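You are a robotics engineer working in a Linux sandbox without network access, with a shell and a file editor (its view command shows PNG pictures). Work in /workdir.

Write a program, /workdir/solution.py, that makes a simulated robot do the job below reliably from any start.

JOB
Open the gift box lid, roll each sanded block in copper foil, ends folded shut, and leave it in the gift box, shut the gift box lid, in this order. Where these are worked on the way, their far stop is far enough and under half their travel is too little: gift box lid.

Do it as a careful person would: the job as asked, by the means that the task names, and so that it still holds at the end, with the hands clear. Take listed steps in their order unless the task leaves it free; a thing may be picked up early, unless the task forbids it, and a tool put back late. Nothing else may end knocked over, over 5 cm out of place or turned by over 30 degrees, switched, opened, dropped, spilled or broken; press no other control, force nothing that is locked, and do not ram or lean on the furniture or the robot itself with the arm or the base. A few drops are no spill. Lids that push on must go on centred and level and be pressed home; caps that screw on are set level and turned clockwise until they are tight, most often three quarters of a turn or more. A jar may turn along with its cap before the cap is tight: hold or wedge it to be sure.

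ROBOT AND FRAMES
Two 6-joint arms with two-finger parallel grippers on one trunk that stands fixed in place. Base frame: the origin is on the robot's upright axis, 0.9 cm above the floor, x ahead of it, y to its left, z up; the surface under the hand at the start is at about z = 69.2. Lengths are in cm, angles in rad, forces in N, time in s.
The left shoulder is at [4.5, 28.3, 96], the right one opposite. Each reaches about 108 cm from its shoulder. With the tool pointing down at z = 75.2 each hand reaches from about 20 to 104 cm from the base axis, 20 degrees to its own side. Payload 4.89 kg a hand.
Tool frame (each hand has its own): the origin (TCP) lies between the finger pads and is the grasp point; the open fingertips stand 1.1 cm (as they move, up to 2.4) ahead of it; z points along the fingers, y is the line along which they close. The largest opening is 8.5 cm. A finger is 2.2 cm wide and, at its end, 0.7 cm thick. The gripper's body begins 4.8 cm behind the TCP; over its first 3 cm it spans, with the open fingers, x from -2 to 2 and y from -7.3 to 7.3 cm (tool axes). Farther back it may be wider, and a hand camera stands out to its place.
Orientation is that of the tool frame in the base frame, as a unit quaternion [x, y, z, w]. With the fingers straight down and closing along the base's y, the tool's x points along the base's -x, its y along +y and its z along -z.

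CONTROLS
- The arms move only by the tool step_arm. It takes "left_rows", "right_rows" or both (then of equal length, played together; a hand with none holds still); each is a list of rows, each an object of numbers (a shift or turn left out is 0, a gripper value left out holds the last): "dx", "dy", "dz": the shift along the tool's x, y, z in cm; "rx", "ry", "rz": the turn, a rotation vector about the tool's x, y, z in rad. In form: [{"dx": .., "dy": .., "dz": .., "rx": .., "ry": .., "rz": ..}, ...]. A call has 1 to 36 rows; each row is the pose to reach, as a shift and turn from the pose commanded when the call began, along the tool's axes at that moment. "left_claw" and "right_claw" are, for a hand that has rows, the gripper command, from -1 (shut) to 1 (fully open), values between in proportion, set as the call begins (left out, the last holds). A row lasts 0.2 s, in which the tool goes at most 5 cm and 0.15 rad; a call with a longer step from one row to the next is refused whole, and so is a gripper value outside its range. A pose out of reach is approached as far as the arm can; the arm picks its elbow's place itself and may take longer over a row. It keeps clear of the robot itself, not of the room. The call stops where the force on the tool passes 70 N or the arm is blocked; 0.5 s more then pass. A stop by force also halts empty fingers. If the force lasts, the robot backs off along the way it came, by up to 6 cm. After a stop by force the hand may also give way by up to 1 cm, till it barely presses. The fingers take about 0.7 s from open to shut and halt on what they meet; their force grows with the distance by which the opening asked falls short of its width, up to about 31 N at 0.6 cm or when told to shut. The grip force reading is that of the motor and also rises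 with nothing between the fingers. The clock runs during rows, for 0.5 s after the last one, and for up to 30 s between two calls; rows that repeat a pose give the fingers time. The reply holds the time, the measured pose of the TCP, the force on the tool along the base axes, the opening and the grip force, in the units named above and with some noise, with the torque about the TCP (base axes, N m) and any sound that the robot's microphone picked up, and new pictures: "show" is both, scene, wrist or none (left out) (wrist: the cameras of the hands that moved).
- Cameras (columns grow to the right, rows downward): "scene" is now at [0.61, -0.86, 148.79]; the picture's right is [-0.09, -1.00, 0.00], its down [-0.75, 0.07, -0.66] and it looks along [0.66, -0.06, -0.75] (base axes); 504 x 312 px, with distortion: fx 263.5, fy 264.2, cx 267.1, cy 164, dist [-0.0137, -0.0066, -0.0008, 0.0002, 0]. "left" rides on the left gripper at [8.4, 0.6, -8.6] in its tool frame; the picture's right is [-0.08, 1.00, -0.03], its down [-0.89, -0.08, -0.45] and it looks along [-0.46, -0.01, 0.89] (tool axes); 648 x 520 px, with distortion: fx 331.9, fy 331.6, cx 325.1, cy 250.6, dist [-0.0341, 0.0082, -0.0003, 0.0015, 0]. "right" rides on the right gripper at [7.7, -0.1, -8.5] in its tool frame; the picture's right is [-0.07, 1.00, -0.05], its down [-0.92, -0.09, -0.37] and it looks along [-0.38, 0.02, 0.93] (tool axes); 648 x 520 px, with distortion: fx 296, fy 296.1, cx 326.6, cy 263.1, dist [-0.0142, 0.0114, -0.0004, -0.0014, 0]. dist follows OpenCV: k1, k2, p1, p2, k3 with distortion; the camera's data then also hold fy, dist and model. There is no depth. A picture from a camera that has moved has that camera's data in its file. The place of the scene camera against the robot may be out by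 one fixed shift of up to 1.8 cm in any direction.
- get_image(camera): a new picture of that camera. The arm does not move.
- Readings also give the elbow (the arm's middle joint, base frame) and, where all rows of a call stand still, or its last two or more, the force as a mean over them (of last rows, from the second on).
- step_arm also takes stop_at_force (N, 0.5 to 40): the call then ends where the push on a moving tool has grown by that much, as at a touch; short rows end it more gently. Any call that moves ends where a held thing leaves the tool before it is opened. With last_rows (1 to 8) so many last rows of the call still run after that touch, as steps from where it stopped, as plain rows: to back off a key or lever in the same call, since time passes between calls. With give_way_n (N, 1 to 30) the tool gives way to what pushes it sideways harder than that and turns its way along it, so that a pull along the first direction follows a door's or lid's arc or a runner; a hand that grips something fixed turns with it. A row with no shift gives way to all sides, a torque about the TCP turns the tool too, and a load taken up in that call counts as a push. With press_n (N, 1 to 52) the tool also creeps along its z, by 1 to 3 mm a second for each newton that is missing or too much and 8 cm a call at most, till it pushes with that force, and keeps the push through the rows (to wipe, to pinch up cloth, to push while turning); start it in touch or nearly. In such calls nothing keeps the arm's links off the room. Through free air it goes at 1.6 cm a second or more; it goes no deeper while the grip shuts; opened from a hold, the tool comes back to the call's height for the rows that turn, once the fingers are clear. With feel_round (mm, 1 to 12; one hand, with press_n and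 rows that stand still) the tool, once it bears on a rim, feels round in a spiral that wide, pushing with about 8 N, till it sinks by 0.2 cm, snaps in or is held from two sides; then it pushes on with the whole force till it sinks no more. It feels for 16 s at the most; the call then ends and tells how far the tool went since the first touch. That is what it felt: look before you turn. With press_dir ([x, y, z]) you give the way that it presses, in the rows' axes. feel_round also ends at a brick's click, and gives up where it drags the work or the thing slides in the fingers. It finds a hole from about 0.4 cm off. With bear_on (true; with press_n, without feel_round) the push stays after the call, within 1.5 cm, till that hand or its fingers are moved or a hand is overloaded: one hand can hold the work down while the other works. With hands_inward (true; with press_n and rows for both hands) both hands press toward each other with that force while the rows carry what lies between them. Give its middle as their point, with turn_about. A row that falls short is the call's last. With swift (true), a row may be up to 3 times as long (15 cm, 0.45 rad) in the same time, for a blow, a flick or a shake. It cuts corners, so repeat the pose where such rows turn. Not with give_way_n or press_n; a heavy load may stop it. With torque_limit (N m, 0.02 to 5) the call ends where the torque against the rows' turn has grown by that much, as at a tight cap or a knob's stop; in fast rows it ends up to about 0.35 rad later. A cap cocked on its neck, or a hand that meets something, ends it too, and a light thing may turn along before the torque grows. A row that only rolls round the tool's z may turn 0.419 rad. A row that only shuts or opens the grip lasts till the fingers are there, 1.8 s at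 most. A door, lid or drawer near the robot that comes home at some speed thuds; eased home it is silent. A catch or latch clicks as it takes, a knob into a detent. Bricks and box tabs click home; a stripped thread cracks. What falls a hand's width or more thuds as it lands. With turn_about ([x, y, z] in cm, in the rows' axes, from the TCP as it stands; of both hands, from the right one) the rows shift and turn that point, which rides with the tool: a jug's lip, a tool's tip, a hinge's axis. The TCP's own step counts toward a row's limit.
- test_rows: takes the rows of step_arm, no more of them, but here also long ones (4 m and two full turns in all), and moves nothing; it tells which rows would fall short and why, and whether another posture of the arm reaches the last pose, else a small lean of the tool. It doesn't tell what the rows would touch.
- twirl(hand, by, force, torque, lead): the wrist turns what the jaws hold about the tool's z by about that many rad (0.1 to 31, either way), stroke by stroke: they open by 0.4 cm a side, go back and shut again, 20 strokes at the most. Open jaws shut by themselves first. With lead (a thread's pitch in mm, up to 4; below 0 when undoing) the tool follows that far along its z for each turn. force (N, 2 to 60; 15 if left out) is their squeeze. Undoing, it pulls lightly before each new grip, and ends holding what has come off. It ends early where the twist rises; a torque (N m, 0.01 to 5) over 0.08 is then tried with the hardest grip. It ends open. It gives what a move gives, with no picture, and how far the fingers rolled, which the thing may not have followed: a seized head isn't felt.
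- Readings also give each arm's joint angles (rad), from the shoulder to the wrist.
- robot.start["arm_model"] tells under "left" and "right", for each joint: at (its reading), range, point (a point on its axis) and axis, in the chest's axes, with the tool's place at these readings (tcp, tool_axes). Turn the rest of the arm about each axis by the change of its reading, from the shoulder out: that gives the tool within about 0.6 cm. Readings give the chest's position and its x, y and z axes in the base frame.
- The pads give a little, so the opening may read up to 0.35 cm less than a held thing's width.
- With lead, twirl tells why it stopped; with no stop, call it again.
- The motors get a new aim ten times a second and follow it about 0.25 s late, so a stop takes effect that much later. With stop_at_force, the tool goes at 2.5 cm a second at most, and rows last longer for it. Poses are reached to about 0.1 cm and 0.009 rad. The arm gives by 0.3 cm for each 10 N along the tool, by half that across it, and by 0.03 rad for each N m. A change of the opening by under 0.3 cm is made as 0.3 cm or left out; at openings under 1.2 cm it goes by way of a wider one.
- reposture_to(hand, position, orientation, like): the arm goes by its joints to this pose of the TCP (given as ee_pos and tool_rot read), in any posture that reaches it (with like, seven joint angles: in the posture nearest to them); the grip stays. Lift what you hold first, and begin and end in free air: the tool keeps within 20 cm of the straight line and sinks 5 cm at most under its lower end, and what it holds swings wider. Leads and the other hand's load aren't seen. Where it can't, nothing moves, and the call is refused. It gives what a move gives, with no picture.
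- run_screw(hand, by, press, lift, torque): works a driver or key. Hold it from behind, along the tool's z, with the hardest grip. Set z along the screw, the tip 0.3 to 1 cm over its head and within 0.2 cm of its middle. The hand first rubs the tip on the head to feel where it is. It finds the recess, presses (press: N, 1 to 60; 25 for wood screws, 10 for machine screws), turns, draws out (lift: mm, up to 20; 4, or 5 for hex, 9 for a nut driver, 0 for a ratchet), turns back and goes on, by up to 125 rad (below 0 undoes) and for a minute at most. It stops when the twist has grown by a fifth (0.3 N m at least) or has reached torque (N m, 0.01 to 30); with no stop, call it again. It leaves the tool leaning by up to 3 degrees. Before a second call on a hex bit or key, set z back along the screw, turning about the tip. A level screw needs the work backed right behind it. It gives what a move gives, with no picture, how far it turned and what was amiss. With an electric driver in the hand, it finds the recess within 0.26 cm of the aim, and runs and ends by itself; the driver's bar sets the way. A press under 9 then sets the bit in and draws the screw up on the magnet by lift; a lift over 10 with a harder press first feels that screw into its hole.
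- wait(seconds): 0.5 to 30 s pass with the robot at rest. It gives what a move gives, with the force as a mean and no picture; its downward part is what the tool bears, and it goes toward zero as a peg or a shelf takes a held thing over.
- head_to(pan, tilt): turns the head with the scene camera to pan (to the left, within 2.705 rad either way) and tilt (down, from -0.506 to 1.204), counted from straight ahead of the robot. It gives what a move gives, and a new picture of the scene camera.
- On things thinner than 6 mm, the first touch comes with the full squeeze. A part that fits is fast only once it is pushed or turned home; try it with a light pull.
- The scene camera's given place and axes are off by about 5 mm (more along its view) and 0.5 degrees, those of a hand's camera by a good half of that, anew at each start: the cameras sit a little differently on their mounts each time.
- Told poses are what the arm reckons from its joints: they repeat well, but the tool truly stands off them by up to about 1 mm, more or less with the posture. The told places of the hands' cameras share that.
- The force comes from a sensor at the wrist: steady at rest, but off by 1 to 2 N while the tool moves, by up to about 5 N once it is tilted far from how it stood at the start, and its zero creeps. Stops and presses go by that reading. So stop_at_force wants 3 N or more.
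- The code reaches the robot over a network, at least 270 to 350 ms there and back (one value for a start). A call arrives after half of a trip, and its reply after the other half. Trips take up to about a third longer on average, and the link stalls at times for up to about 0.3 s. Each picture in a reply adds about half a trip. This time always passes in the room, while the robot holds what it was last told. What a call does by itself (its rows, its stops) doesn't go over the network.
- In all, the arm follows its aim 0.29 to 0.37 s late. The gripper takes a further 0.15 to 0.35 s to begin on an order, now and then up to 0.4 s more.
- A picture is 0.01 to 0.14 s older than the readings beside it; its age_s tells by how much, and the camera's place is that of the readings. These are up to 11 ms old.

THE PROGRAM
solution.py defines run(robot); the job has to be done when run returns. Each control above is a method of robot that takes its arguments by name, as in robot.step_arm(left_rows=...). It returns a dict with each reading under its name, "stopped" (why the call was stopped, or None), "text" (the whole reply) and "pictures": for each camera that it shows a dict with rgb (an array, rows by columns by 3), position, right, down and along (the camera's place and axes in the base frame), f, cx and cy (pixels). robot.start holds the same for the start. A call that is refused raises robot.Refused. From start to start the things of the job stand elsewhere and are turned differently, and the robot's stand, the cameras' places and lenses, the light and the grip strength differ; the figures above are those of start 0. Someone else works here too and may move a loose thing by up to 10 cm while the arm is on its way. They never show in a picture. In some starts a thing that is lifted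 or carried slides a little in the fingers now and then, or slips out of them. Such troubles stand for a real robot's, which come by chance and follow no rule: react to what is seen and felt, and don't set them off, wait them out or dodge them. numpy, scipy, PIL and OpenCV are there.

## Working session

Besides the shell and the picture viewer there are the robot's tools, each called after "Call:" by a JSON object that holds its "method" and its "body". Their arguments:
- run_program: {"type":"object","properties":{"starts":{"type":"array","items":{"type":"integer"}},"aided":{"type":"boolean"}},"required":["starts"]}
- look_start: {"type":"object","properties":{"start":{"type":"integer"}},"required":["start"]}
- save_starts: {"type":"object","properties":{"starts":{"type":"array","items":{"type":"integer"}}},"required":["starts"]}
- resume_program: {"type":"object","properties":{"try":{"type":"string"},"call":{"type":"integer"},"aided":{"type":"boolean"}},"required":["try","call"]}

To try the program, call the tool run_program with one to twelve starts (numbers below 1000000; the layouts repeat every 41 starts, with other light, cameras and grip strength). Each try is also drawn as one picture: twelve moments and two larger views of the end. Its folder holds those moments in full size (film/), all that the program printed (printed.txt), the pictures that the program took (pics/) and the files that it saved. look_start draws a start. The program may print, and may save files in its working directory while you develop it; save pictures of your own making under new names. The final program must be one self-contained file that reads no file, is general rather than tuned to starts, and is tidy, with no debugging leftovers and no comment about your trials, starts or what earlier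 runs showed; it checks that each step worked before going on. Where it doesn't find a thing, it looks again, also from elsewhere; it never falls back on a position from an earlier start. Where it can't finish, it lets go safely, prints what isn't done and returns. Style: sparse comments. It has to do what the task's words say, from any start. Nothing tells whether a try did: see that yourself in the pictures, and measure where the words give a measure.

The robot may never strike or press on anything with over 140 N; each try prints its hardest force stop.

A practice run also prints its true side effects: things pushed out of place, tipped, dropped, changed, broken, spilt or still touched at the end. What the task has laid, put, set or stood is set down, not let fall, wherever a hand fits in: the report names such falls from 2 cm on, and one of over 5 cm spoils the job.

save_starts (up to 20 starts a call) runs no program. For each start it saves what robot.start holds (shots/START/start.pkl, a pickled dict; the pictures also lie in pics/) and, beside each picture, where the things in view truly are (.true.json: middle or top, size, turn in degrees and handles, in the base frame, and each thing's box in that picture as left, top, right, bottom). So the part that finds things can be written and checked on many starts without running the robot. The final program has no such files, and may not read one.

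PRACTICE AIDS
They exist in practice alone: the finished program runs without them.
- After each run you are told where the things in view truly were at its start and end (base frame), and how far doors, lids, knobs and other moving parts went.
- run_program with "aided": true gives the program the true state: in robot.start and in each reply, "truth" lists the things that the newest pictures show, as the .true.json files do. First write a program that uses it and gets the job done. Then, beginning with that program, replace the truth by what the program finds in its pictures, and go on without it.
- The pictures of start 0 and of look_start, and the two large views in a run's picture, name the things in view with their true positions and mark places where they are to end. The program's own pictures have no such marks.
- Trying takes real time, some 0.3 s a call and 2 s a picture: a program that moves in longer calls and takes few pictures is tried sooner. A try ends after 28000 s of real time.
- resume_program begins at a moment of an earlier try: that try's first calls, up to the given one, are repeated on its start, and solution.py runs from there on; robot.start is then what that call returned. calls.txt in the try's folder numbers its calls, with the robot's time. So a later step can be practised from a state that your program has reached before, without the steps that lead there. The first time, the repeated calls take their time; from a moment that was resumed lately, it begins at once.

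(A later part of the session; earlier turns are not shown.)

View /tmp/lay.png

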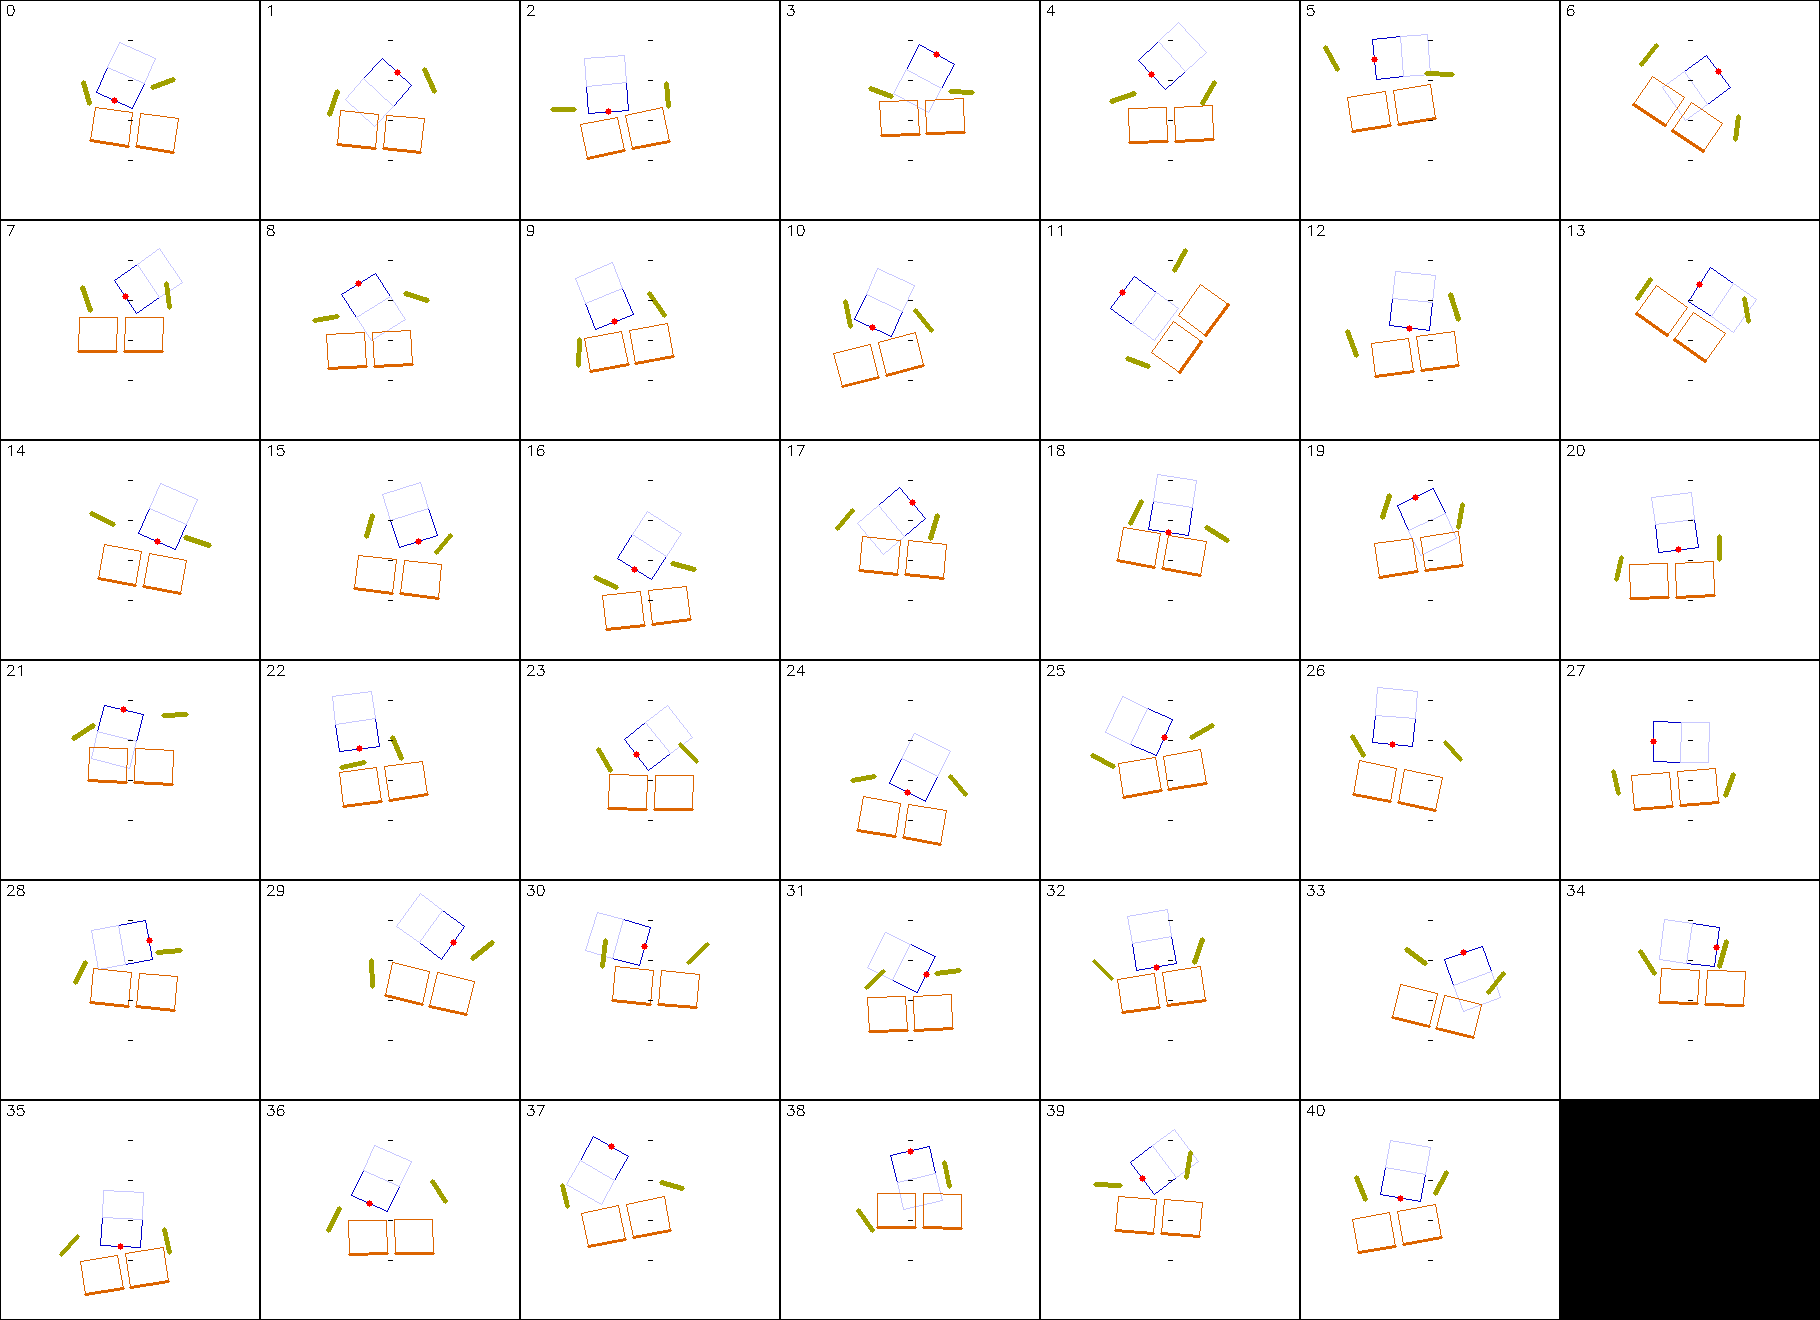

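View /tmp/sc.png

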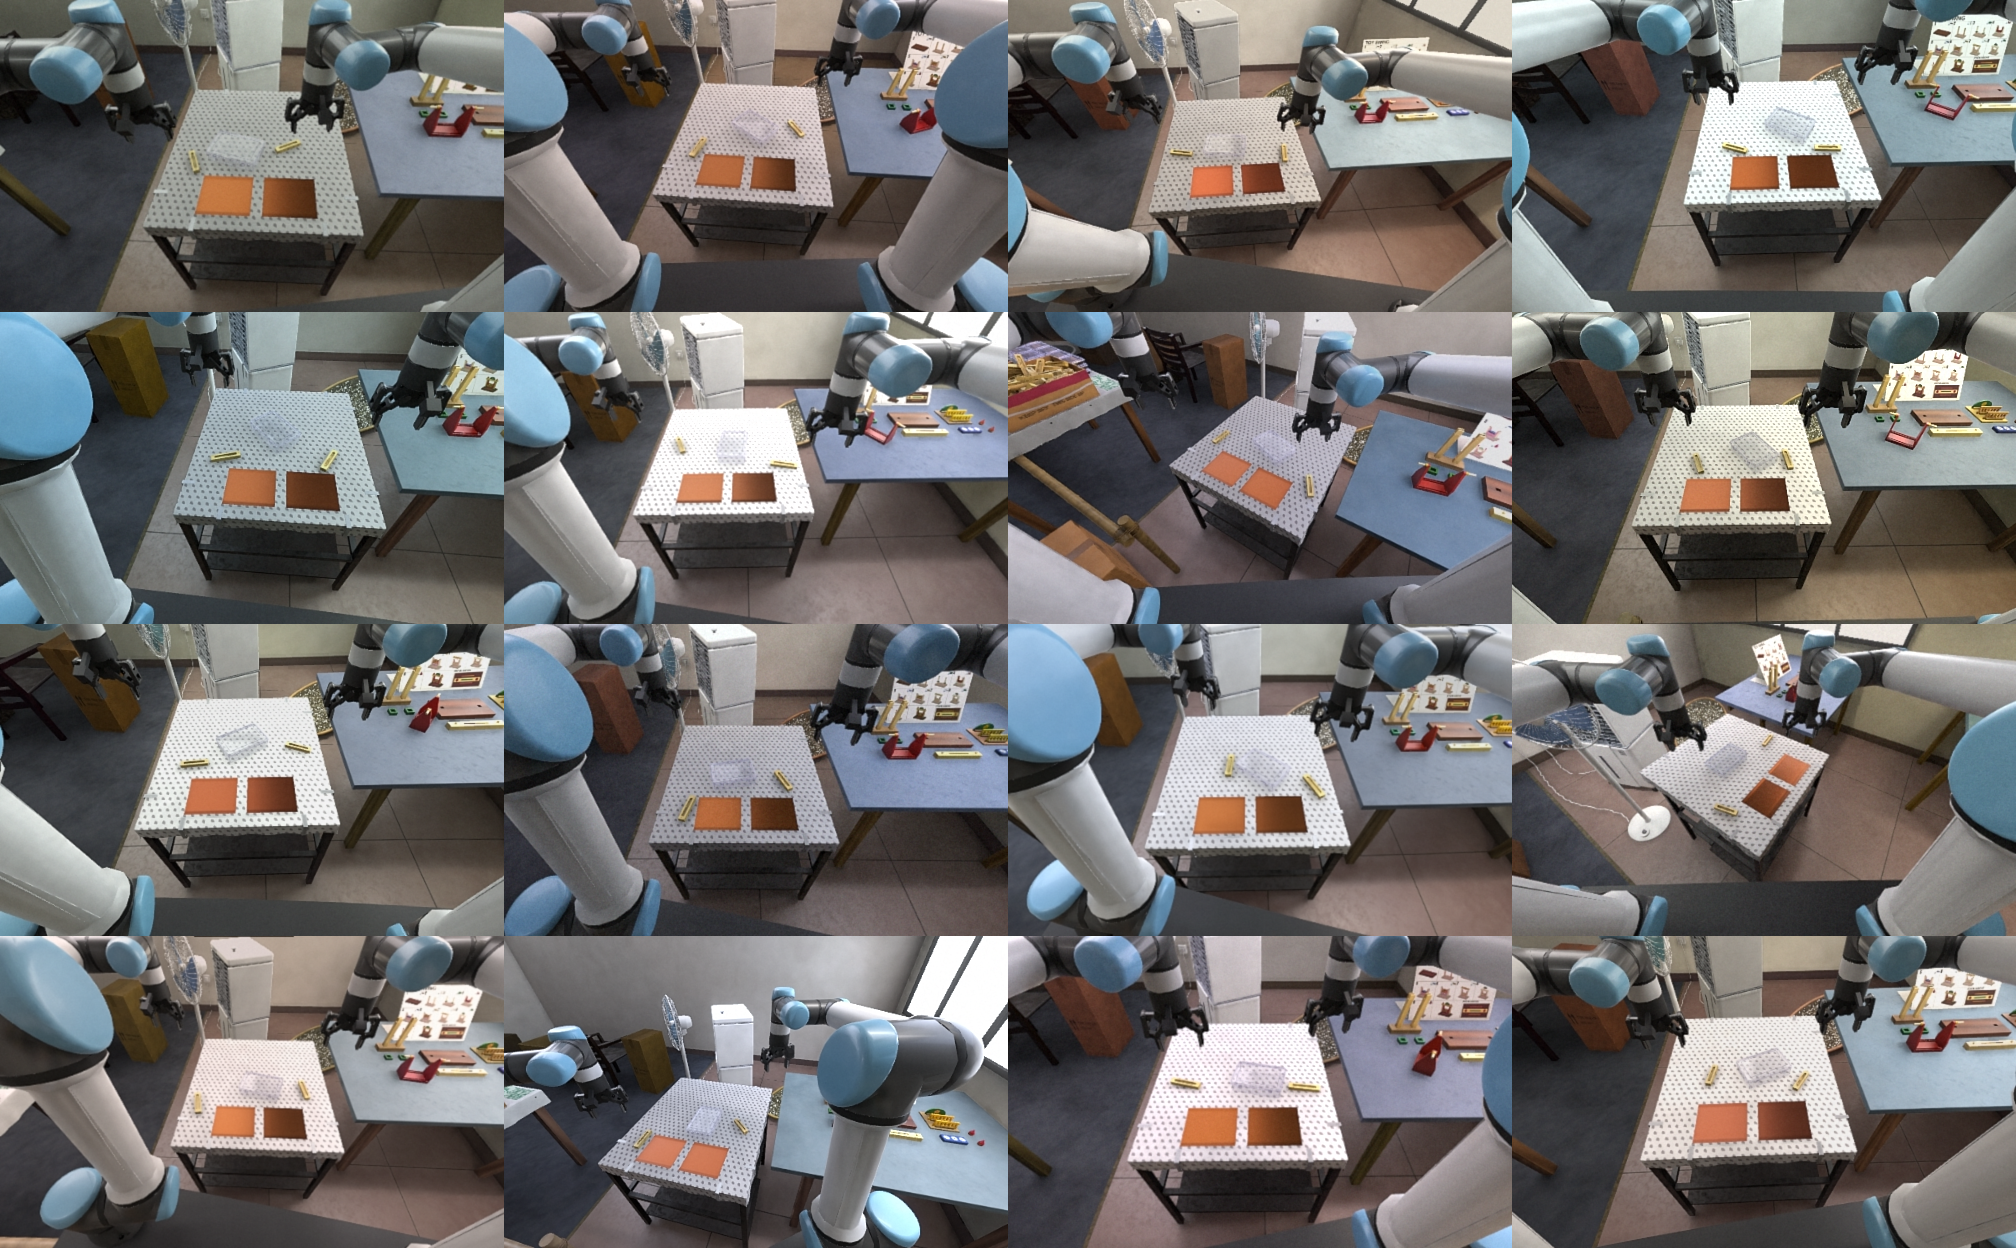

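```bash
cd /workdir; mkdir -p dev; cat > dev/lib0.py <<'E'
import numpy as np, cv2, json, time
from scipy.spatial.transform import Rotation as Rot, Slerp
UP=np.array([0,0,1.])
def unit(v):
    v=np.asarray(v,float); return v/np.linalg.norm(v)
def frame(z,y):
    z=unit(z); y=np.asarray(y,float); y=unit(y-z*(y@z)); return np.column_stack([np.cross(y,z),y,z])
def frame_x(z,x):
    z=unit(z); x=np.asarray(x,float); x=unit(x-z*(x@z)); return np.column_stack([x,np.cross(z,x),z])
def rot(axis,a): return Rot.from_rotvec(unit(axis)*a).as_matrix()
class Arm:
    def __init__(s,robot,side):
        s.robot=robot; s.side=side; s.take(robot.start); s.sync()
    def take(s,r):
        s.r=r; s.mp=np.array(r[s.side+'_ee_pos'],float); s.mR=Rot.from_quat(r[s.side+'_tool_rot']).as_matrix()
        s.f=np.array(r[s.side+'_force']); s.w=r[s.side+'_gripper_width']
    def sync(s): s.p=s.mp.copy(); s.R=s.mR.copy()
    def rows(s,poses):
        out=[]
        for p,R in poses:
            d=s.R.T@(p-s.p); w=Rot.from_matrix(s.R.T@R).as_rotvec()
            out.append(dict(zip(('dx','dy','dz','rx','ry','rz'),map(float,(*d,*w)))))
        return out
    def dense(s,way,v=4.,w=.14):
        p0,R0=s.p,s.R; out=[]
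        for p,R in way:
            p=p0 if p is None else np.asarray(p,float); R=R0 if R is None else R
            rv=Rot.from_matrix(R0.T@R).as_rotvec()
            n=max(1,int(np.ceil(max(np.linalg.norm(p-p0)/v,np.linalg.norm(rv)/w))))
            out+=[(p0+(p-p0)*k/n,R0@Rot.from_rotvec(rv*k/n).as_matrix()) for k in range(1,n+1)]
            p0,R0=p,R
        return out
    def path(s,way,v=4.,w=.14,grip=None,tag='',**kw):
        poses=s.dense(way,v,w)
        while poses:
            part,poses=poses[:36],poses[36:]
            a={s.side+'_rows':s.rows(part)}
            if grip is not None: a[s.side+'_claw']=float(np.clip(grip/4.25-1,-1,1))
            k=dict(kw)
            if poses: k.pop('show',None)
            r=s.robot.step_arm(**a,**k); s.take(r)
            if r['stopped'] or 'press_n' in kw or 'give_way_n' in kw: s.sync()
            else: s.p,s.R=part[-1]
            print(f"[{r['time_s']:.1f}] {s.side} {tag} p={s.mp} err={np.round(s.mp-part[-1][0],2)} f={s.f} w={s.w} gf={r[s.side+'_grip_force']} stop={r['stopped']}", [l for l in r['text'].split('\n') if 'sound' in l.lower() or 'heard' in l.lower()] or '')
            if r['stopped']: break
        return r
    def go(s,p=None,R=None,**kw): return s.path([(p,R)],**kw)
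    def grip(s,w,**kw): return s.path([(None,None)],grip=w,**kw)
def truth(r,name,key='centre'):
    T=r['truth']
    if isinstance(T,dict): T=T.get('things',T)
    out=[]
    for t in T:
        if t['name']==name and key in t and all(t[key]!=o[key] for o in out): out.append(t)
    return out
E
cat > dev/e1.py <<'E'
def run(robot):
    print(robot.start['truth'])
    L=Arm(robot,'left');R=Arm(robot,'right')
    lid=truth(robot.start,'gift box lid')[0]
    h=np.array(lid['handles'][0]);pv=np.array(lid['pivot']);f=unit((h-pv)*[1,1,0]);a=np.array(lid['axis'])
    c=np.array(lid['centre'])
    R.go([50,-40,100])
    L.go(c+[0,0,8]+f*2,frame_x(-UP,f),show='wrist')
    print(L.r['text'])
    L.go(h+[0,0,2]+f*4,frame_x(-UP-f*.6,f),show='both')
    L.go(h+[0,0,0]+f*4,frame_x(-UP-f*1.5,f),show='wrist')
    L.go(h+[0,0,10]+f*4,frame_x(-UP-f*.6,f))
    L.go(c+[0,0,4]+a*14,frame_x(-UP-a*.6,a),show='wrist')
    L.go(c+[0,0,10]+a*14)
    L.go([73,21.9,76],frame_x(-UP,[-1,0,0]),show='wrist')
    L.go([56,24,74],frame_x([0,-1,-1],[0,1,0]),show='wrist')
    L.grip(0,show='wrist')
    print(L.r['text'])
    print(L.r['truth'])
E
cat dev/lib0.py dev/e1.py > solution.py
```

```text
(no output)
```

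Call:
{"method": "run_program", "body": {"starts": [0], "aided": true}}

```text
start 0: the program ran to its end; ended at 26 s after 10 calls; force stops 0; side effects: none; picture: runs/004_start0/film.png
truly, at the start (base frame, cm): gift box lid middle [76.0, 5.0, 74.6], turned to -0.0 degrees (shut 0.0, open 175.0); gift box top [76.0, 4.9, 69.5], turned -114.0 degrees; copper foil sheet middle [56.7, 9.2, 69.3], its own corners [[49.6, 19.8, 69.5], [47.0, 1.0, 69.5], [63.8, -1.3, 69.5], [66.4, 17.5, 69.5]], 100% lying open; copper foil sheet middle [53.7, -13.6, 69.3], its own corners [[46.6, -3.0, 69.5], [44.0, -21.8, 69.5], [60.8, -24.1, 69.5], [63.4, -5.3, 69.5]], 100% lying open; sanded block middle [73.4, 21.9, 70.2], turned -164.0 degrees; sanded block middle [78.4, -16.5, 70.2], turned -68.0 degrees; gift box middle [75.9, 5.0, 71.6], turned -114.0 degrees
truly, at the end (base frame, cm): gift box lid middle [76.0, 5.0, 74.6], turned to -0.0 degrees (shut 0.0, open 175.0); gift box top [76.0, 4.9, 69.5], turned -114.0 degrees; copper foil sheet middle [56.7, 9.2, 69.3], its own corners [[49.6, 19.8, 69.5], [47.0, 1.0, 69.5], [63.8, -1.3, 69.5], [66.4, 17.5, 69.5]], 100% lying open; copper foil sheet middle [53.7, -13.6, 69.3], its own corners [[46.6, -3.0, 69.5], [44.0, -21.8, 69.5], [60.8, -24.1, 69.5], [63.4, -5.3, 69.5]], 100% lying open; sanded block middle [73.4, 21.9, 70.2], turned -164.0 degrees; sanded block middle [78.4, -16.5, 70.2], turned -68.0 degrees; gift box middle [75.9, 5.0, 71.6], turned -114.0 degrees
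truly, parts that move: gift box lid turns from 0 (shut) to 175 (open) degrees: -0 at the start, -0 to -0 on the way, -0 at the end
 -0.   -0.01] f=[ 1.   0.1 -1.7] w=8.52 gf=0.1 stop=None 
[19.9] left  p=[72.99 21.84 76.09] err=[-0.01 -0.06  0.09] f=[ 0.4 -1.2  0. ] w=8.52 gf=0.0 stop=None 
[23.6] left  p=[55.99 24.02 74.06] err=[-0.01  0.02  0.06] f=[ 1.1  0.7 -1.1] w=8.52 gf=0.2 stop=None 
[25.7] left  p=[56.   24.01 74.05] err=[0.   0.01 0.05] f=[ 1.   1.  -0.8] w=0.0 gf=16.6 stop=None 
time_s: 25.7
left_ee_pos: [56.0, 24.01, 74.05]
left_tool_rot: [0.652, 0.655, -0.27, 0.27]
left_force: [1.0, 1.0, -0.8]
left_mean force: [1.07, 0.93, -0.85]
left_ft_torque: [-0.2, 0.13, -0.07]
left_gripper_width: 0.0
left_grip_force: 16.6
left_joint angles: [-0.253, 0.627, 0.0, 2.164, 2.55, 0.817, -1.916]
left_elbow: [30.3, 47.61, 130.39]
right_ee_pos: [49.95, -39.99, 100.0]
right_tool_rot: [0.002, 1.0, 0.0, -0.001]
right_force: [-0.2, 0.1, 0.3]
right_mean force: [-0.18, 0.22, 0.28]
right_ft_torque: [-0.01, -0.04, -0.01]
right_gripper_width: 8.52
right_grip_force: 0.1
right_joint angles: [-0.264, -0.11, 0.0, 2.047, 1.934, 1.571, -0.262]
right_elbow: [1.69, -40.1, 138.2]
left joints allow a turn about the tool's z of: [1.047, -4.887]
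chest position: [-0.01, -0.01, 96.01]
chest axes: [[1.0, 0.0, 0.0], [0.0, 1.0, 0.0], [0.0, 0.0, 1.0]]
head pan, tilt: [-0.094, 0.848]
[{'name': 'gift box lid', 'centre': [76.0, 5.0, 74.6], 'handles': [[69.7, 7.8, 74.3]], 'moves': 'turns', 'axis': [0.41, 0.91, 0.0], 'pivot': [82.3, 2.1, 73.9], 'now': -0.0, 'shut_open': [0.0, 175.0]}, {'name': 'gift box', 'top': [76.0, 4.9, 69.5], 'size': [18.9, 12.2], 'yaw': -114.0}, {'name': 'copper foil sheet', 'centre': [56.7, 9.2, 69.3], 'corners': [[63.8, -1.3, 69.5], [66.4, 17.5, 69.5], [49.6, 19.8, 69.5], [47.0, 1.0, 69.5]], 'top_z': 69.5, 'own_corners': [[49.6, 19.8, 69.5], [47.0, 1.0, 69.5], [63.8, -1.3, 69.5], [66.4, 17.5, 69.5]], 'lies_open': 1.0}, {'name': 'copper foil sheet', 'centre': [53.7, -13.6, 69.3], 'corners': [[60.8, -24.1, 69.5], [63.4, -5.3, 69.5], [46.6, -3.0, 69.5], [44.0, -21.8, 69.5]], 'top_z': 69.5, 'own_corners': [[46.6, -3.0, 69.5], [44.0, -21.8, 69.5], [60.8, -24.1, 69.5], [63.4, -5.3, 69.5]], 'lies_open': 1.0}, {'name': 'sanded block', 'centre': [73.4, 21.9, 70.2], 'size': [11.2, 2.4, 1.8], 'yaw': -164.0, 'tilt': 0, 'foot_top_z': [69.2, 71.1]}, {'name': 'sanded block', 'centre': [78.4, -16.5, 70.2], 'size': [11.2, 2.4, 1.8], 'yaw': -68.0, 'tilt': 0, 'foot_top_z': [69.2, 71.1]}, {'name': 'gift box', 'centre': [75.9, 5.0, 71.6], 'size': [20.1, 13.8, 4.7], 'yaw': -114.0, 'tilt': 0, 'foot_top_z': [69.2, 73.9]}]
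```

```bash
cd /workdir; ls -R runs/004_start0 | head -60; cat runs/004_start0/calls.txt; cat > tools/mont.py <<'E'
import sys,cv2,numpy as np
# mont.py cols scale files...
c=int(sys.argv[1]);sc=float(sys.argv[2]);t=[cv2.imread(f) for f in sys.argv[3:]]
h=max(x.shape[0] for x in t);w=max(x.shape[1] for x in t)
o=[]
for x,f in zip(t,sys.argv[3:]):
    y=np.zeros((h,w,3),np.uint8);y[:x.shape[0],:x.shape[1]]=x
    y=cv2.resize(y,None,fx=sc,fy=sc,interpolation=cv2.INTER_AREA if sc<1 else cv2.INTER_CUBIC)
    cv2.putText(y,f.split('/')[-1][:-4],(3,12),0,.4,(0,255,0));o.append(y)
while len(o)%c:o.append(o[0]*0)
cv2.imwrite('/tmp/m.png',np.vstack([np.hstack(o[i:i+c]) for i in range(0,len(o),c)]))
E
python3 tools/mont.py 3 1 $(ls runs/004_start0/pics/*left.png | sed -n 2,7p)
```

```text
runs/004_start0:
calls.txt
film
film.png
pics
printed.txt
solution.py

runs/004_start0/film:
00_0s.png
01_5s.png
02_5s.png
03_7s.png
04_7s.png
05_14s.png
06_14s.png
07_20s.png
08_20s.png
09_26s.png
10_26s.png
11_26s.png

runs/004_start0/pics:
000_left.json
000_left.png
000_right.json
000_right.png
000_scene.json
000_scene.png
002_left.json
002_left.png
004_left.json
004_left.png
004_scene.json
004_scene.png
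005_left.json
005_left.png
007_left.json
007_left.png
010_left.json
010_left.png
012_left.json
012_left.png
013_left.json
013_left.png
1 2.0 s step_arm
2 5.1 s step_arm
3 7.1 s step_arm
4 9.2 s step_arm
5 11.1 s step_arm
6 14.4 s step_arm
7 15.9 s step_arm
8 19.9 s step_arm
9 23.6 s step_arm
10 25.7 s step_arm
```

View /tmp/m.png

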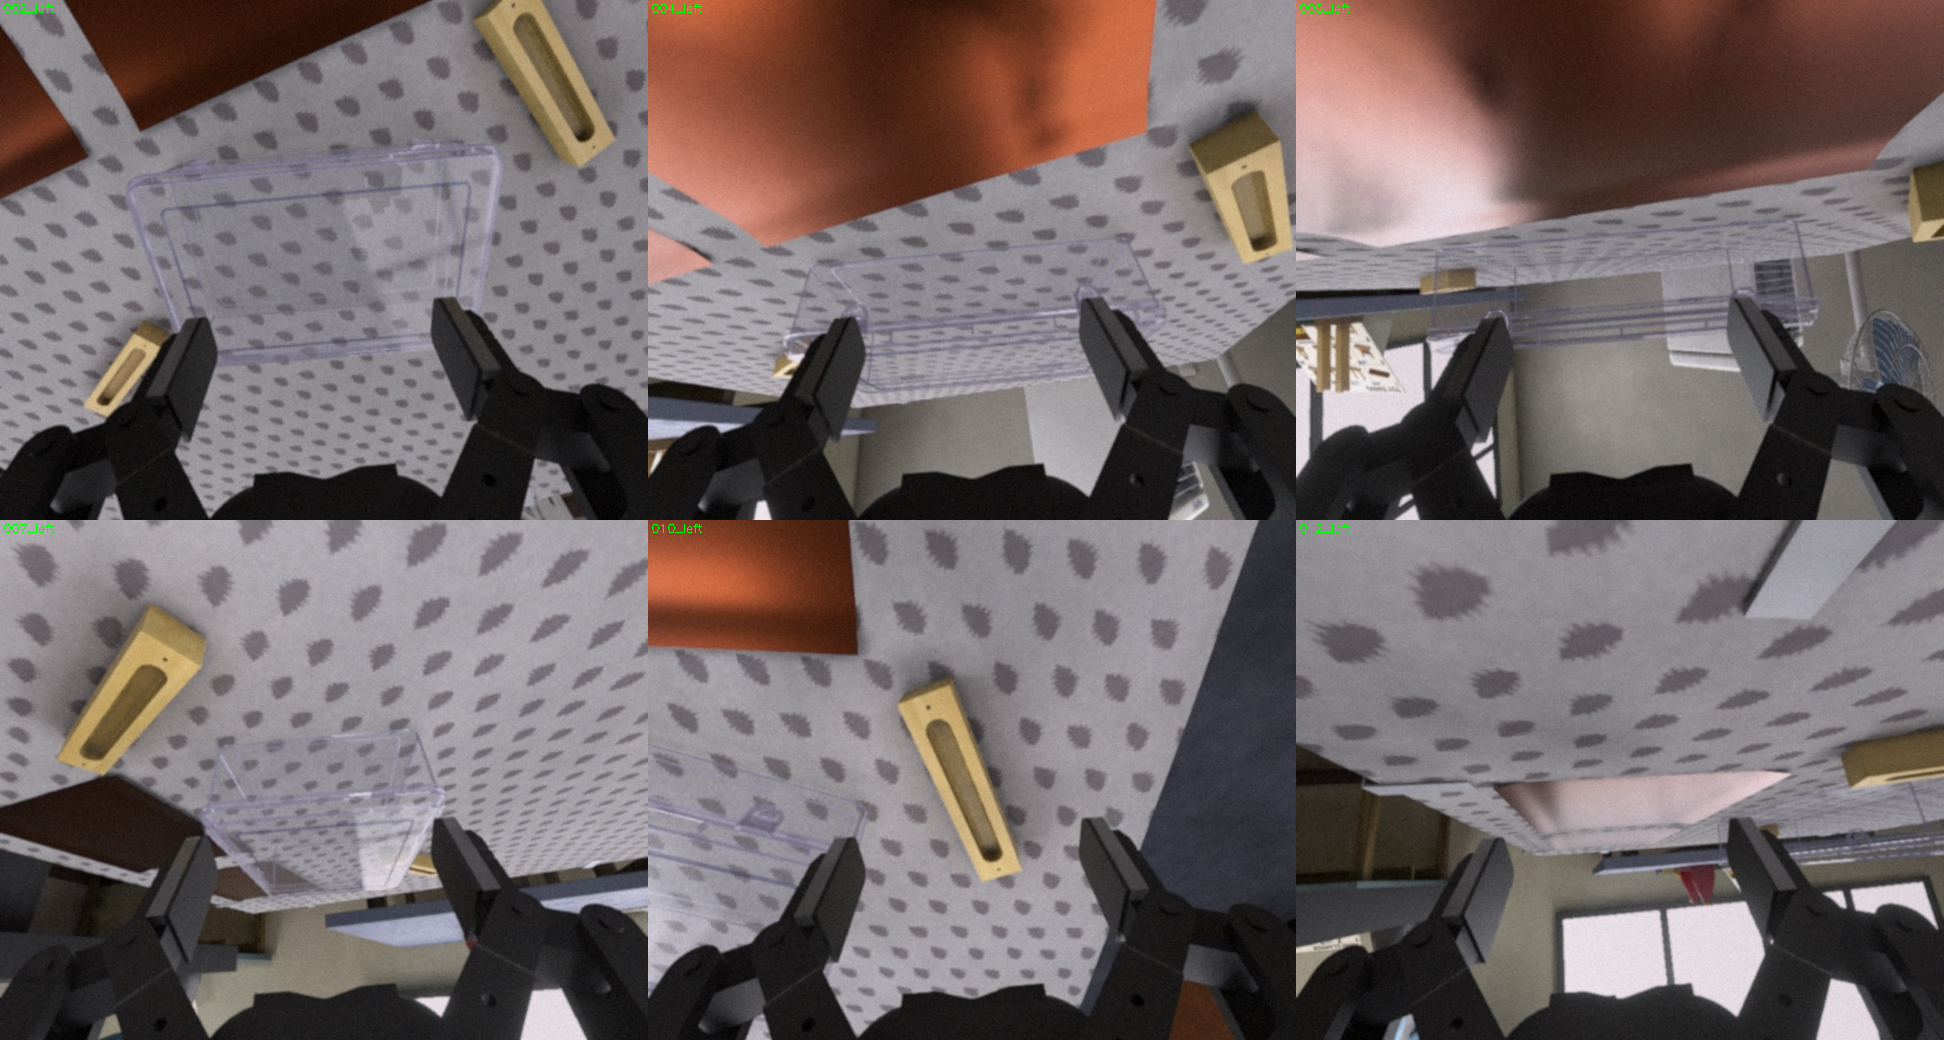

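View /workdir/runs/004_start0/film.png

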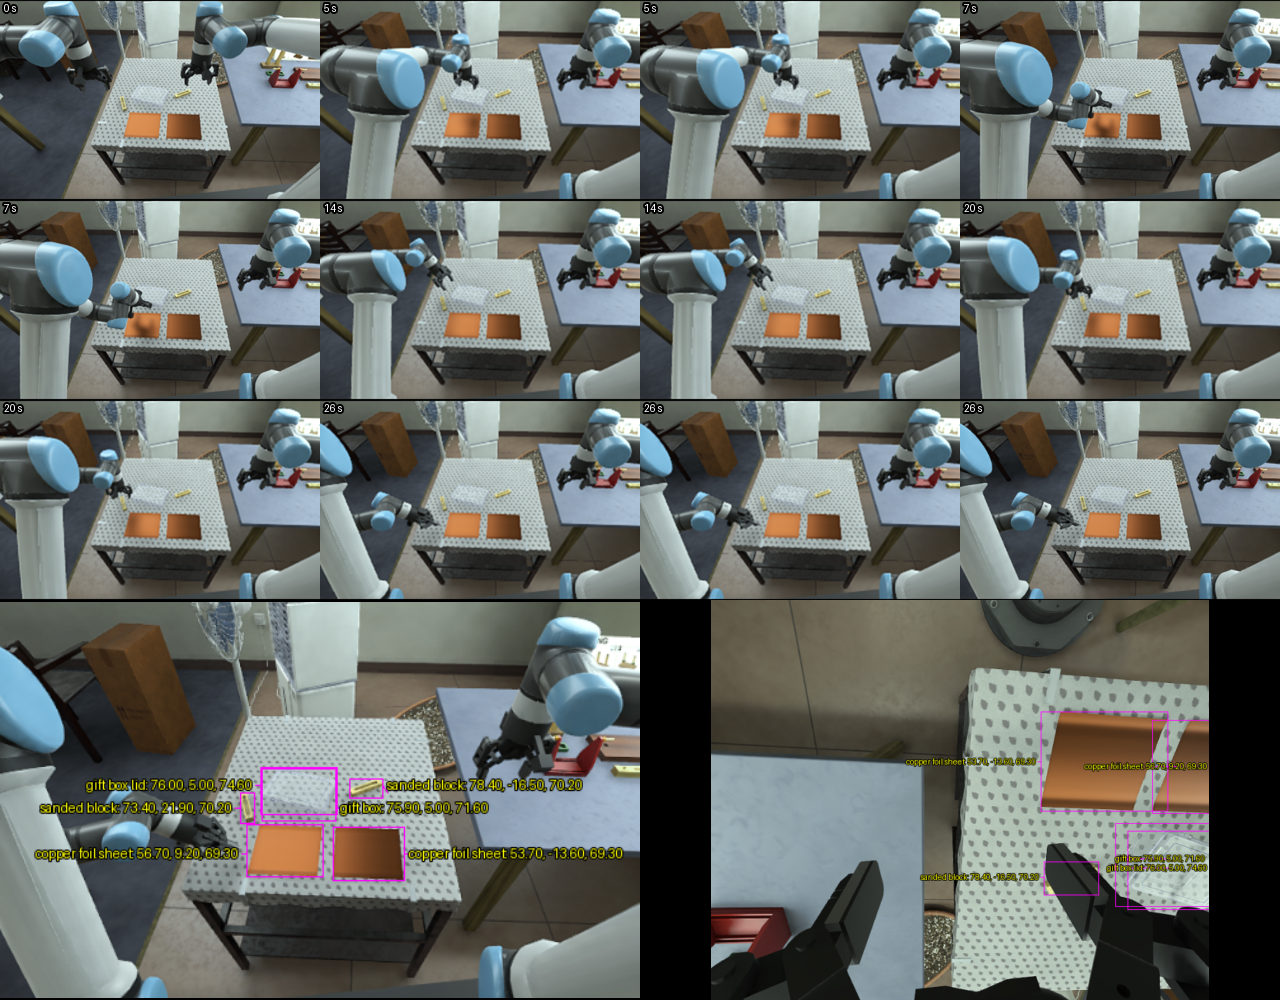

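```bash
cd /workdir; cat >> dev/lib0.py <<'E'
def tip(w): return -3.3+np.sqrt(5.749**2-(w/2-.55)**2)
def watch(A,target,frm,dist=9,elev=.6,**kw):
    d=unit(np.array([*unit(frm[:2])*np.cos(elev),np.sin(elev)]))
    R=frame_x(-d,UP)
    return A.go(np.array(target)+d*dist-R[:,0]*0,R,**kw)
SN=[0]
def snap(robot,cam,tag=''):
    r=robot.get_image(camera=cam); SN[0]+=1
    cv2.imwrite(f's{SN[0]:02d}_{tag}.png',r['pictures'][cam]['rgb'][...,::-1])
    if 'truth' in r:
        for t in r['truth']:
            if 'foil' in t['name'] and t.get('lies_open',0)<2 or 'block' in t['name']: print('     ',SN[0],{k:v for k,v in t.items() if k not in('name','corners','size')})
    return r
E
cat > dev/e2.py <<'E'
def run(robot):
    L=Arm(robot,'left');R=Arm(robot,'right')
    F=truth(robot.start,'copper foil sheet')[0];B=truth(robot.start,'sanded block')[0]
    c=np.array(F['own_corners']);u=unit(c[3]-c[0]);a=np.cross(UP,u);e=(c[0]+c[1])/2
    # table height by touch
    Rd=frame(-UP,u)
    print(Rd)
    L.go(e-u*3+UP*5,Rd,grip=0)
    L.go(e-u*3+UP*1,v=.1,stop_at_force=3)
    L.go(L.p+UP*8,grip=5)
    z0=69.24;e[2]=z0
    y=np.radians(B['yaw']);ba=np.array([np.cos(y),np.sin(y),0]);bc=np.array(B['centre']);bc[2]=z0
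    Rb=frame_x(-UP,ba)
    L.path([(bc+UP*10,Rb),(bc+UP*2.8,None)])
    L.grip(0)
    L.path([(bc+UP*10,None),(e+u*5.2+UP*10,Rd),(e+u*5.2+UP*2.9,None)])
    watch(R,e+u*3,-a,dist=12,elev=.55)
    L.grip(4)
    snap(robot,'right','placed')
    w=5
    L.path([(e+u*5.2+UP*7,None),(e-u*.6+UP*7,None),(e-u*.6+UP*(tip(w)+.05),None)],grip=w)
    snap(robot,'right','down')
    for w in (4,3,2,1,0):
        L.go(e-u*.6+UP*(tip(w)+.03),grip=w)
        snap(robot,'right',f'w{w}')
    L.go(L.p+UP*1.5+u*.5)
    snap(robot,'right','up')
    L.grip(3)
    snap(robot,'right','open')
E
cat dev/lib0.py dev/e2.py > solution.py
```

```text
(no output)
```

Call:
{"method": "run_program", "body": {"starts": [0], "aided": true}}

```text
start 0: the program ran to its end; ended at 55 s after 25 calls; force stops 0; side effects: none; picture: runs/005_start0/film.png
truly, at the start (base frame, cm): gift box lid middle [76.0, 5.0, 74.6], turned to -0.0 degrees (shut 0.0, open 175.0); gift box top [76.0, 4.9, 69.5], turned -114.0 degrees; copper foil sheet middle [56.7, 9.2, 69.3], its own corners [[49.6, 19.8, 69.5], [47.0, 1.0, 69.5], [63.8, -1.3, 69.5], [66.4, 17.5, 69.5]], 100% lying open; copper foil sheet middle [53.7, -13.6, 69.3], its own corners [[46.6, -3.0, 69.5], [44.0, -21.8, 69.5], [60.8, -24.1, 69.5], [63.4, -5.3, 69.5]], 100% lying open; sanded block middle [73.4, 21.9, 70.2], turned -164.0 degrees; sanded block middle [78.4, -16.5, 70.2], turned -68.0 degrees; gift box middle [75.9, 5.0, 71.6], turned -114.0 degrees
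truly, at the end (base frame, cm): gift box lid middle [75.7, 5.4, 74.6], turned to -0.0 degrees (shut 0.0, open 175.0); gift box top [75.8, 5.3, 69.5], turned -115.0 degrees; copper foil sheet middle [54.5, 9.5, 69.7], its own corners [[49.6, 19.0, 73.4], [46.6, 3.0, 73.8], [61.1, -1.3, 69.6], [64.2, 17.5, 69.6]], 92% lying open; copper foil sheet middle [53.7, -13.6, 69.3], its own corners [[46.6, -3.0, 69.5], [44.0, -21.8, 69.5], [60.8, -24.1, 69.5], [63.4, -5.3, 69.5]], 100% lying open; sanded block middle [51.6, 9.8, 70.2], turned 81.0 degrees; sanded block middle [78.4, -16.5, 70.2], turned -68.0 degrees; gift box middle [75.6, 5.4, 71.6], turned -115.0 degrees
truly, parts that move: gift box lid turns from 0 (shut) to 175 (open) degrees: -0 at the start, -0 to -0 on the way, -0 at the end
] left  p=[47.71 10.47 71.75] err=[ 0.   -0.01  0.03] f=[-0.2 -0.6  0.3] w=0.96 gf=0.3 stop=None 
      6 {'centre': [54.5, 9.6, 69.5], 'top_z': 72.8, 'own_corners': [[48.8, 19.3, 72.8], [45.5, 2.1, 72.4], [61.4, -1.0, 69.6], [64.2, 17.8, 69.6]], 'lies_open': 0.97}
      6 {'centre': [53.7, -13.6, 69.3], 'top_z': 69.5, 'own_corners': [[46.6, -3.0, 69.5], [44.0, -21.8, 69.5], [60.8, -24.1, 69.5], [63.4, -5.3, 69.5]], 'lies_open': 1.0}
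      6 {'centre': [51.7, 10.0, 70.2], 'yaw': 82.0, 'tilt': 0, 'foot_top_z': [69.3, 71.1]}
      6 {'centre': [78.4, -16.5, 70.2], 'yaw': -68.0, 'tilt': 0, 'foot_top_z': [69.2, 71.1]}
[50.9] left  p=[47.73 10.46 71.73] err=[ 0.02 -0.02  0.04] f=[ 0.8 -0.7  2. ] w=0.16 gf=7.3 stop=None 
      7 {'centre': [54.4, 9.5, 69.7], 'top_z': 74.2, 'own_corners': [[49.5, 17.8, 74.2], [46.2, 3.7, 73.7], [61.2, -1.2, 69.7], [64.1, 17.6, 69.8]], 'lies_open': 0.91}
      7 {'centre': [53.7, -13.6, 69.3], 'top_z': 69.5, 'own_corners': [[46.6, -3.0, 69.5], [44.0, -21.8, 69.5], [60.8, -24.1, 69.5], [63.4, -5.3, 69.5]], 'lies_open': 1.0}
      7 {'centre': [51.6, 9.8, 70.2], 'yaw': 82.0, 'tilt': 1, 'foot_top_z': [69.3, 71.1]}
      7 {'centre': [78.4, -16.5, 70.2], 'yaw': -68.0, 'tilt': 0, 'foot_top_z': [69.2, 71.1]}
[52.5] left  p=[48.21 10.42 73.18] err=[ 0.01  0.01 -0.01] f=[-0.7 -0.2 -0.1] w=0.16 gf=7.3 stop=None 
      8 {'centre': [54.6, 9.5, 69.8], 'top_z': 74.4, 'own_corners': [[51.3, 18.4, 74.1], [48.3, 3.0, 74.4], [61.1, -1.3, 69.7], [64.2, 17.5, 69.6]], 'lies_open': 0.87}
      8 {'centre': [53.7, -13.6, 69.3], 'top_z': 69.5, 'own_corners': [[46.6, -3.0, 69.5], [44.0, -21.8, 69.5], [60.8, -24.1, 69.5], [63.4, -5.3, 69.5]], 'lies_open': 1.0}
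      8 {'centre': [51.6, 9.8, 70.2], 'yaw': 81.0, 'tilt': 2, 'foot_top_z': [69.3, 71.2]}
      8 {'centre': [78.4, -16.5, 70.2], 'yaw': -68.0, 'tilt': 0, 'foot_top_z': [69.2, 71.1]}
[54.6] left  p=[48.21 10.42 73.18] err=[ 0.01  0.01 -0.01] f=[-0.3  0.3  0.2] w=2.96 gf=0.1 stop=None 
      9 {'centre': [54.5, 9.5, 69.7], 'top_z': 73.8, 'own_corners': [[49.6, 19.0, 73.4], [46.6, 3.0, 73.8], [61.1, -1.3, 69.6], [64.2, 17.5, 69.6]], 'lies_open': 0.92}
      9 {'centre': [53.7, -13.6, 69.3], 'top_z': 69.5, 'own_corners': [[46.6, -3.0, 69.5], [44.0, -21.8, 69.5], [60.8, -24.1, 69.5], [63.4, -5.3, 69.5]], 'lies_open': 1.0}
      9 {'centre': [51.6, 9.8, 70.2], 'yaw': 81.0, 'tilt': 0, 'foot_top_z': [69.3, 71.1]}
      9 {'centre': [78.4, -16.5, 70.2], 'yaw': -68.0, 'tilt': 0, 'foot_top_z': [69.2, 71.1]}
```

```bash
cd /workdir; d=$(ls -d runs/* | tail -1); grep '^\[' $d/printed.txt | cut -c1-170; python3 tools/mont.py 3 .8 $d/s[0-9]*.png
```

```text
[[ 0.13563952  0.99075825 -0.        ]
[3.4] left  p=[45.39 10.77 74.45] err=[ 0.06 -0.04 -0.05] f=[-0.3 -0.5  0.3] w=0.0 gf=18.6 stop=None 
[10.4] left  p=[45.33 10.82 71.65] err=[0.   0.01 0.75] f=[ 0.3 -1.   0.7] w=0.0 gf=18.2 stop=stopped in row 31 (left hand): the force on the tool changed by as much as w
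[11.8] left  p=[45.28 10.81 79.69] err=[-0.05 -0.01  0.04] f=[-0.6 -1.3 -0.3] w=4.96 gf=0.0 stop=None 
[16.2] left  p=[73.47 21.84 72.48] err=[ 0.07 -0.06  0.44] f=[-0.9  2.2  8.3] w=5.0 gf=0.1 stop=None 
[17.9] left  p=[73.53 21.78 72.54] err=[ 0.13 -0.12  0.5 ] f=[ 0.1 -0.5  9.5] w=2.44 gf=30.7 stop=None 
[22.6] left  p=[53.49  9.63 72.54] err=[ 0.04 -0.06  0.4 ] f=[-2.5 -0.1 12.4] w=2.44 gf=30.7 stop=None 
[26.3] right  p=[49.85 -0.13 75.55] err=[-0.03  0.01  0.04] f=[ 0.5 -0.7  1.5] w=8.52 gf=0.0 stop=None 
[28.4] left  p=[53.45  9.63 72.55] err=[-0.   -0.06  0.41] f=[-0.2 -0.7  0.3] w=4.04 gf=0.0 stop=None 
[31.0] left  p=[47.72 10.48 71.41] err=[ 0.01 -0.    0.01] f=[-0.9  0.5  4.4] w=5.04 gf=0.2 stop=None 
[33.2] left  p=[47.72 10.49 71.58] err=[0.01 0.01 0.05] f=[ 0.  -0.2  1. ] w=4.04 gf=0.1 stop=None 
[35.5] left  p=[47.68 10.46 71.67] err=[-0.03 -0.02  0.03] f=[ 0.1 -0.8  1.2] w=3.04 gf=0.1 stop=None 
[37.9] left  p=[47.7  10.47 71.73] err=[-0.01 -0.01  0.03] f=[-0.2 -0.6  1.3] w=1.96 gf=0.7 stop=None 
[44.4] left  p=[47.71 10.47 71.75] err=[ 0.   -0.01  0.03] f=[-0.2 -0.6  0.3] w=0.96 gf=0.3 stop=None 
[50.9] left  p=[47.73 10.46 71.73] err=[ 0.02 -0.02  0.04] f=[ 0.8 -0.7  2. ] w=0.16 gf=7.3 stop=None 
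[52.5] left  p=[48.21 10.42 73.18] err=[ 0.01  0.01 -0.01] f=[-0.7 -0.2 -0.1] w=0.16 gf=7.3 stop=None 
[54.6] left  p=[48.21 10.42 73.18] err=[ 0.01  0.01 -0.01] f=[-0.3  0.3  0.2] w=2.96 gf=0.1 stop=None 
```

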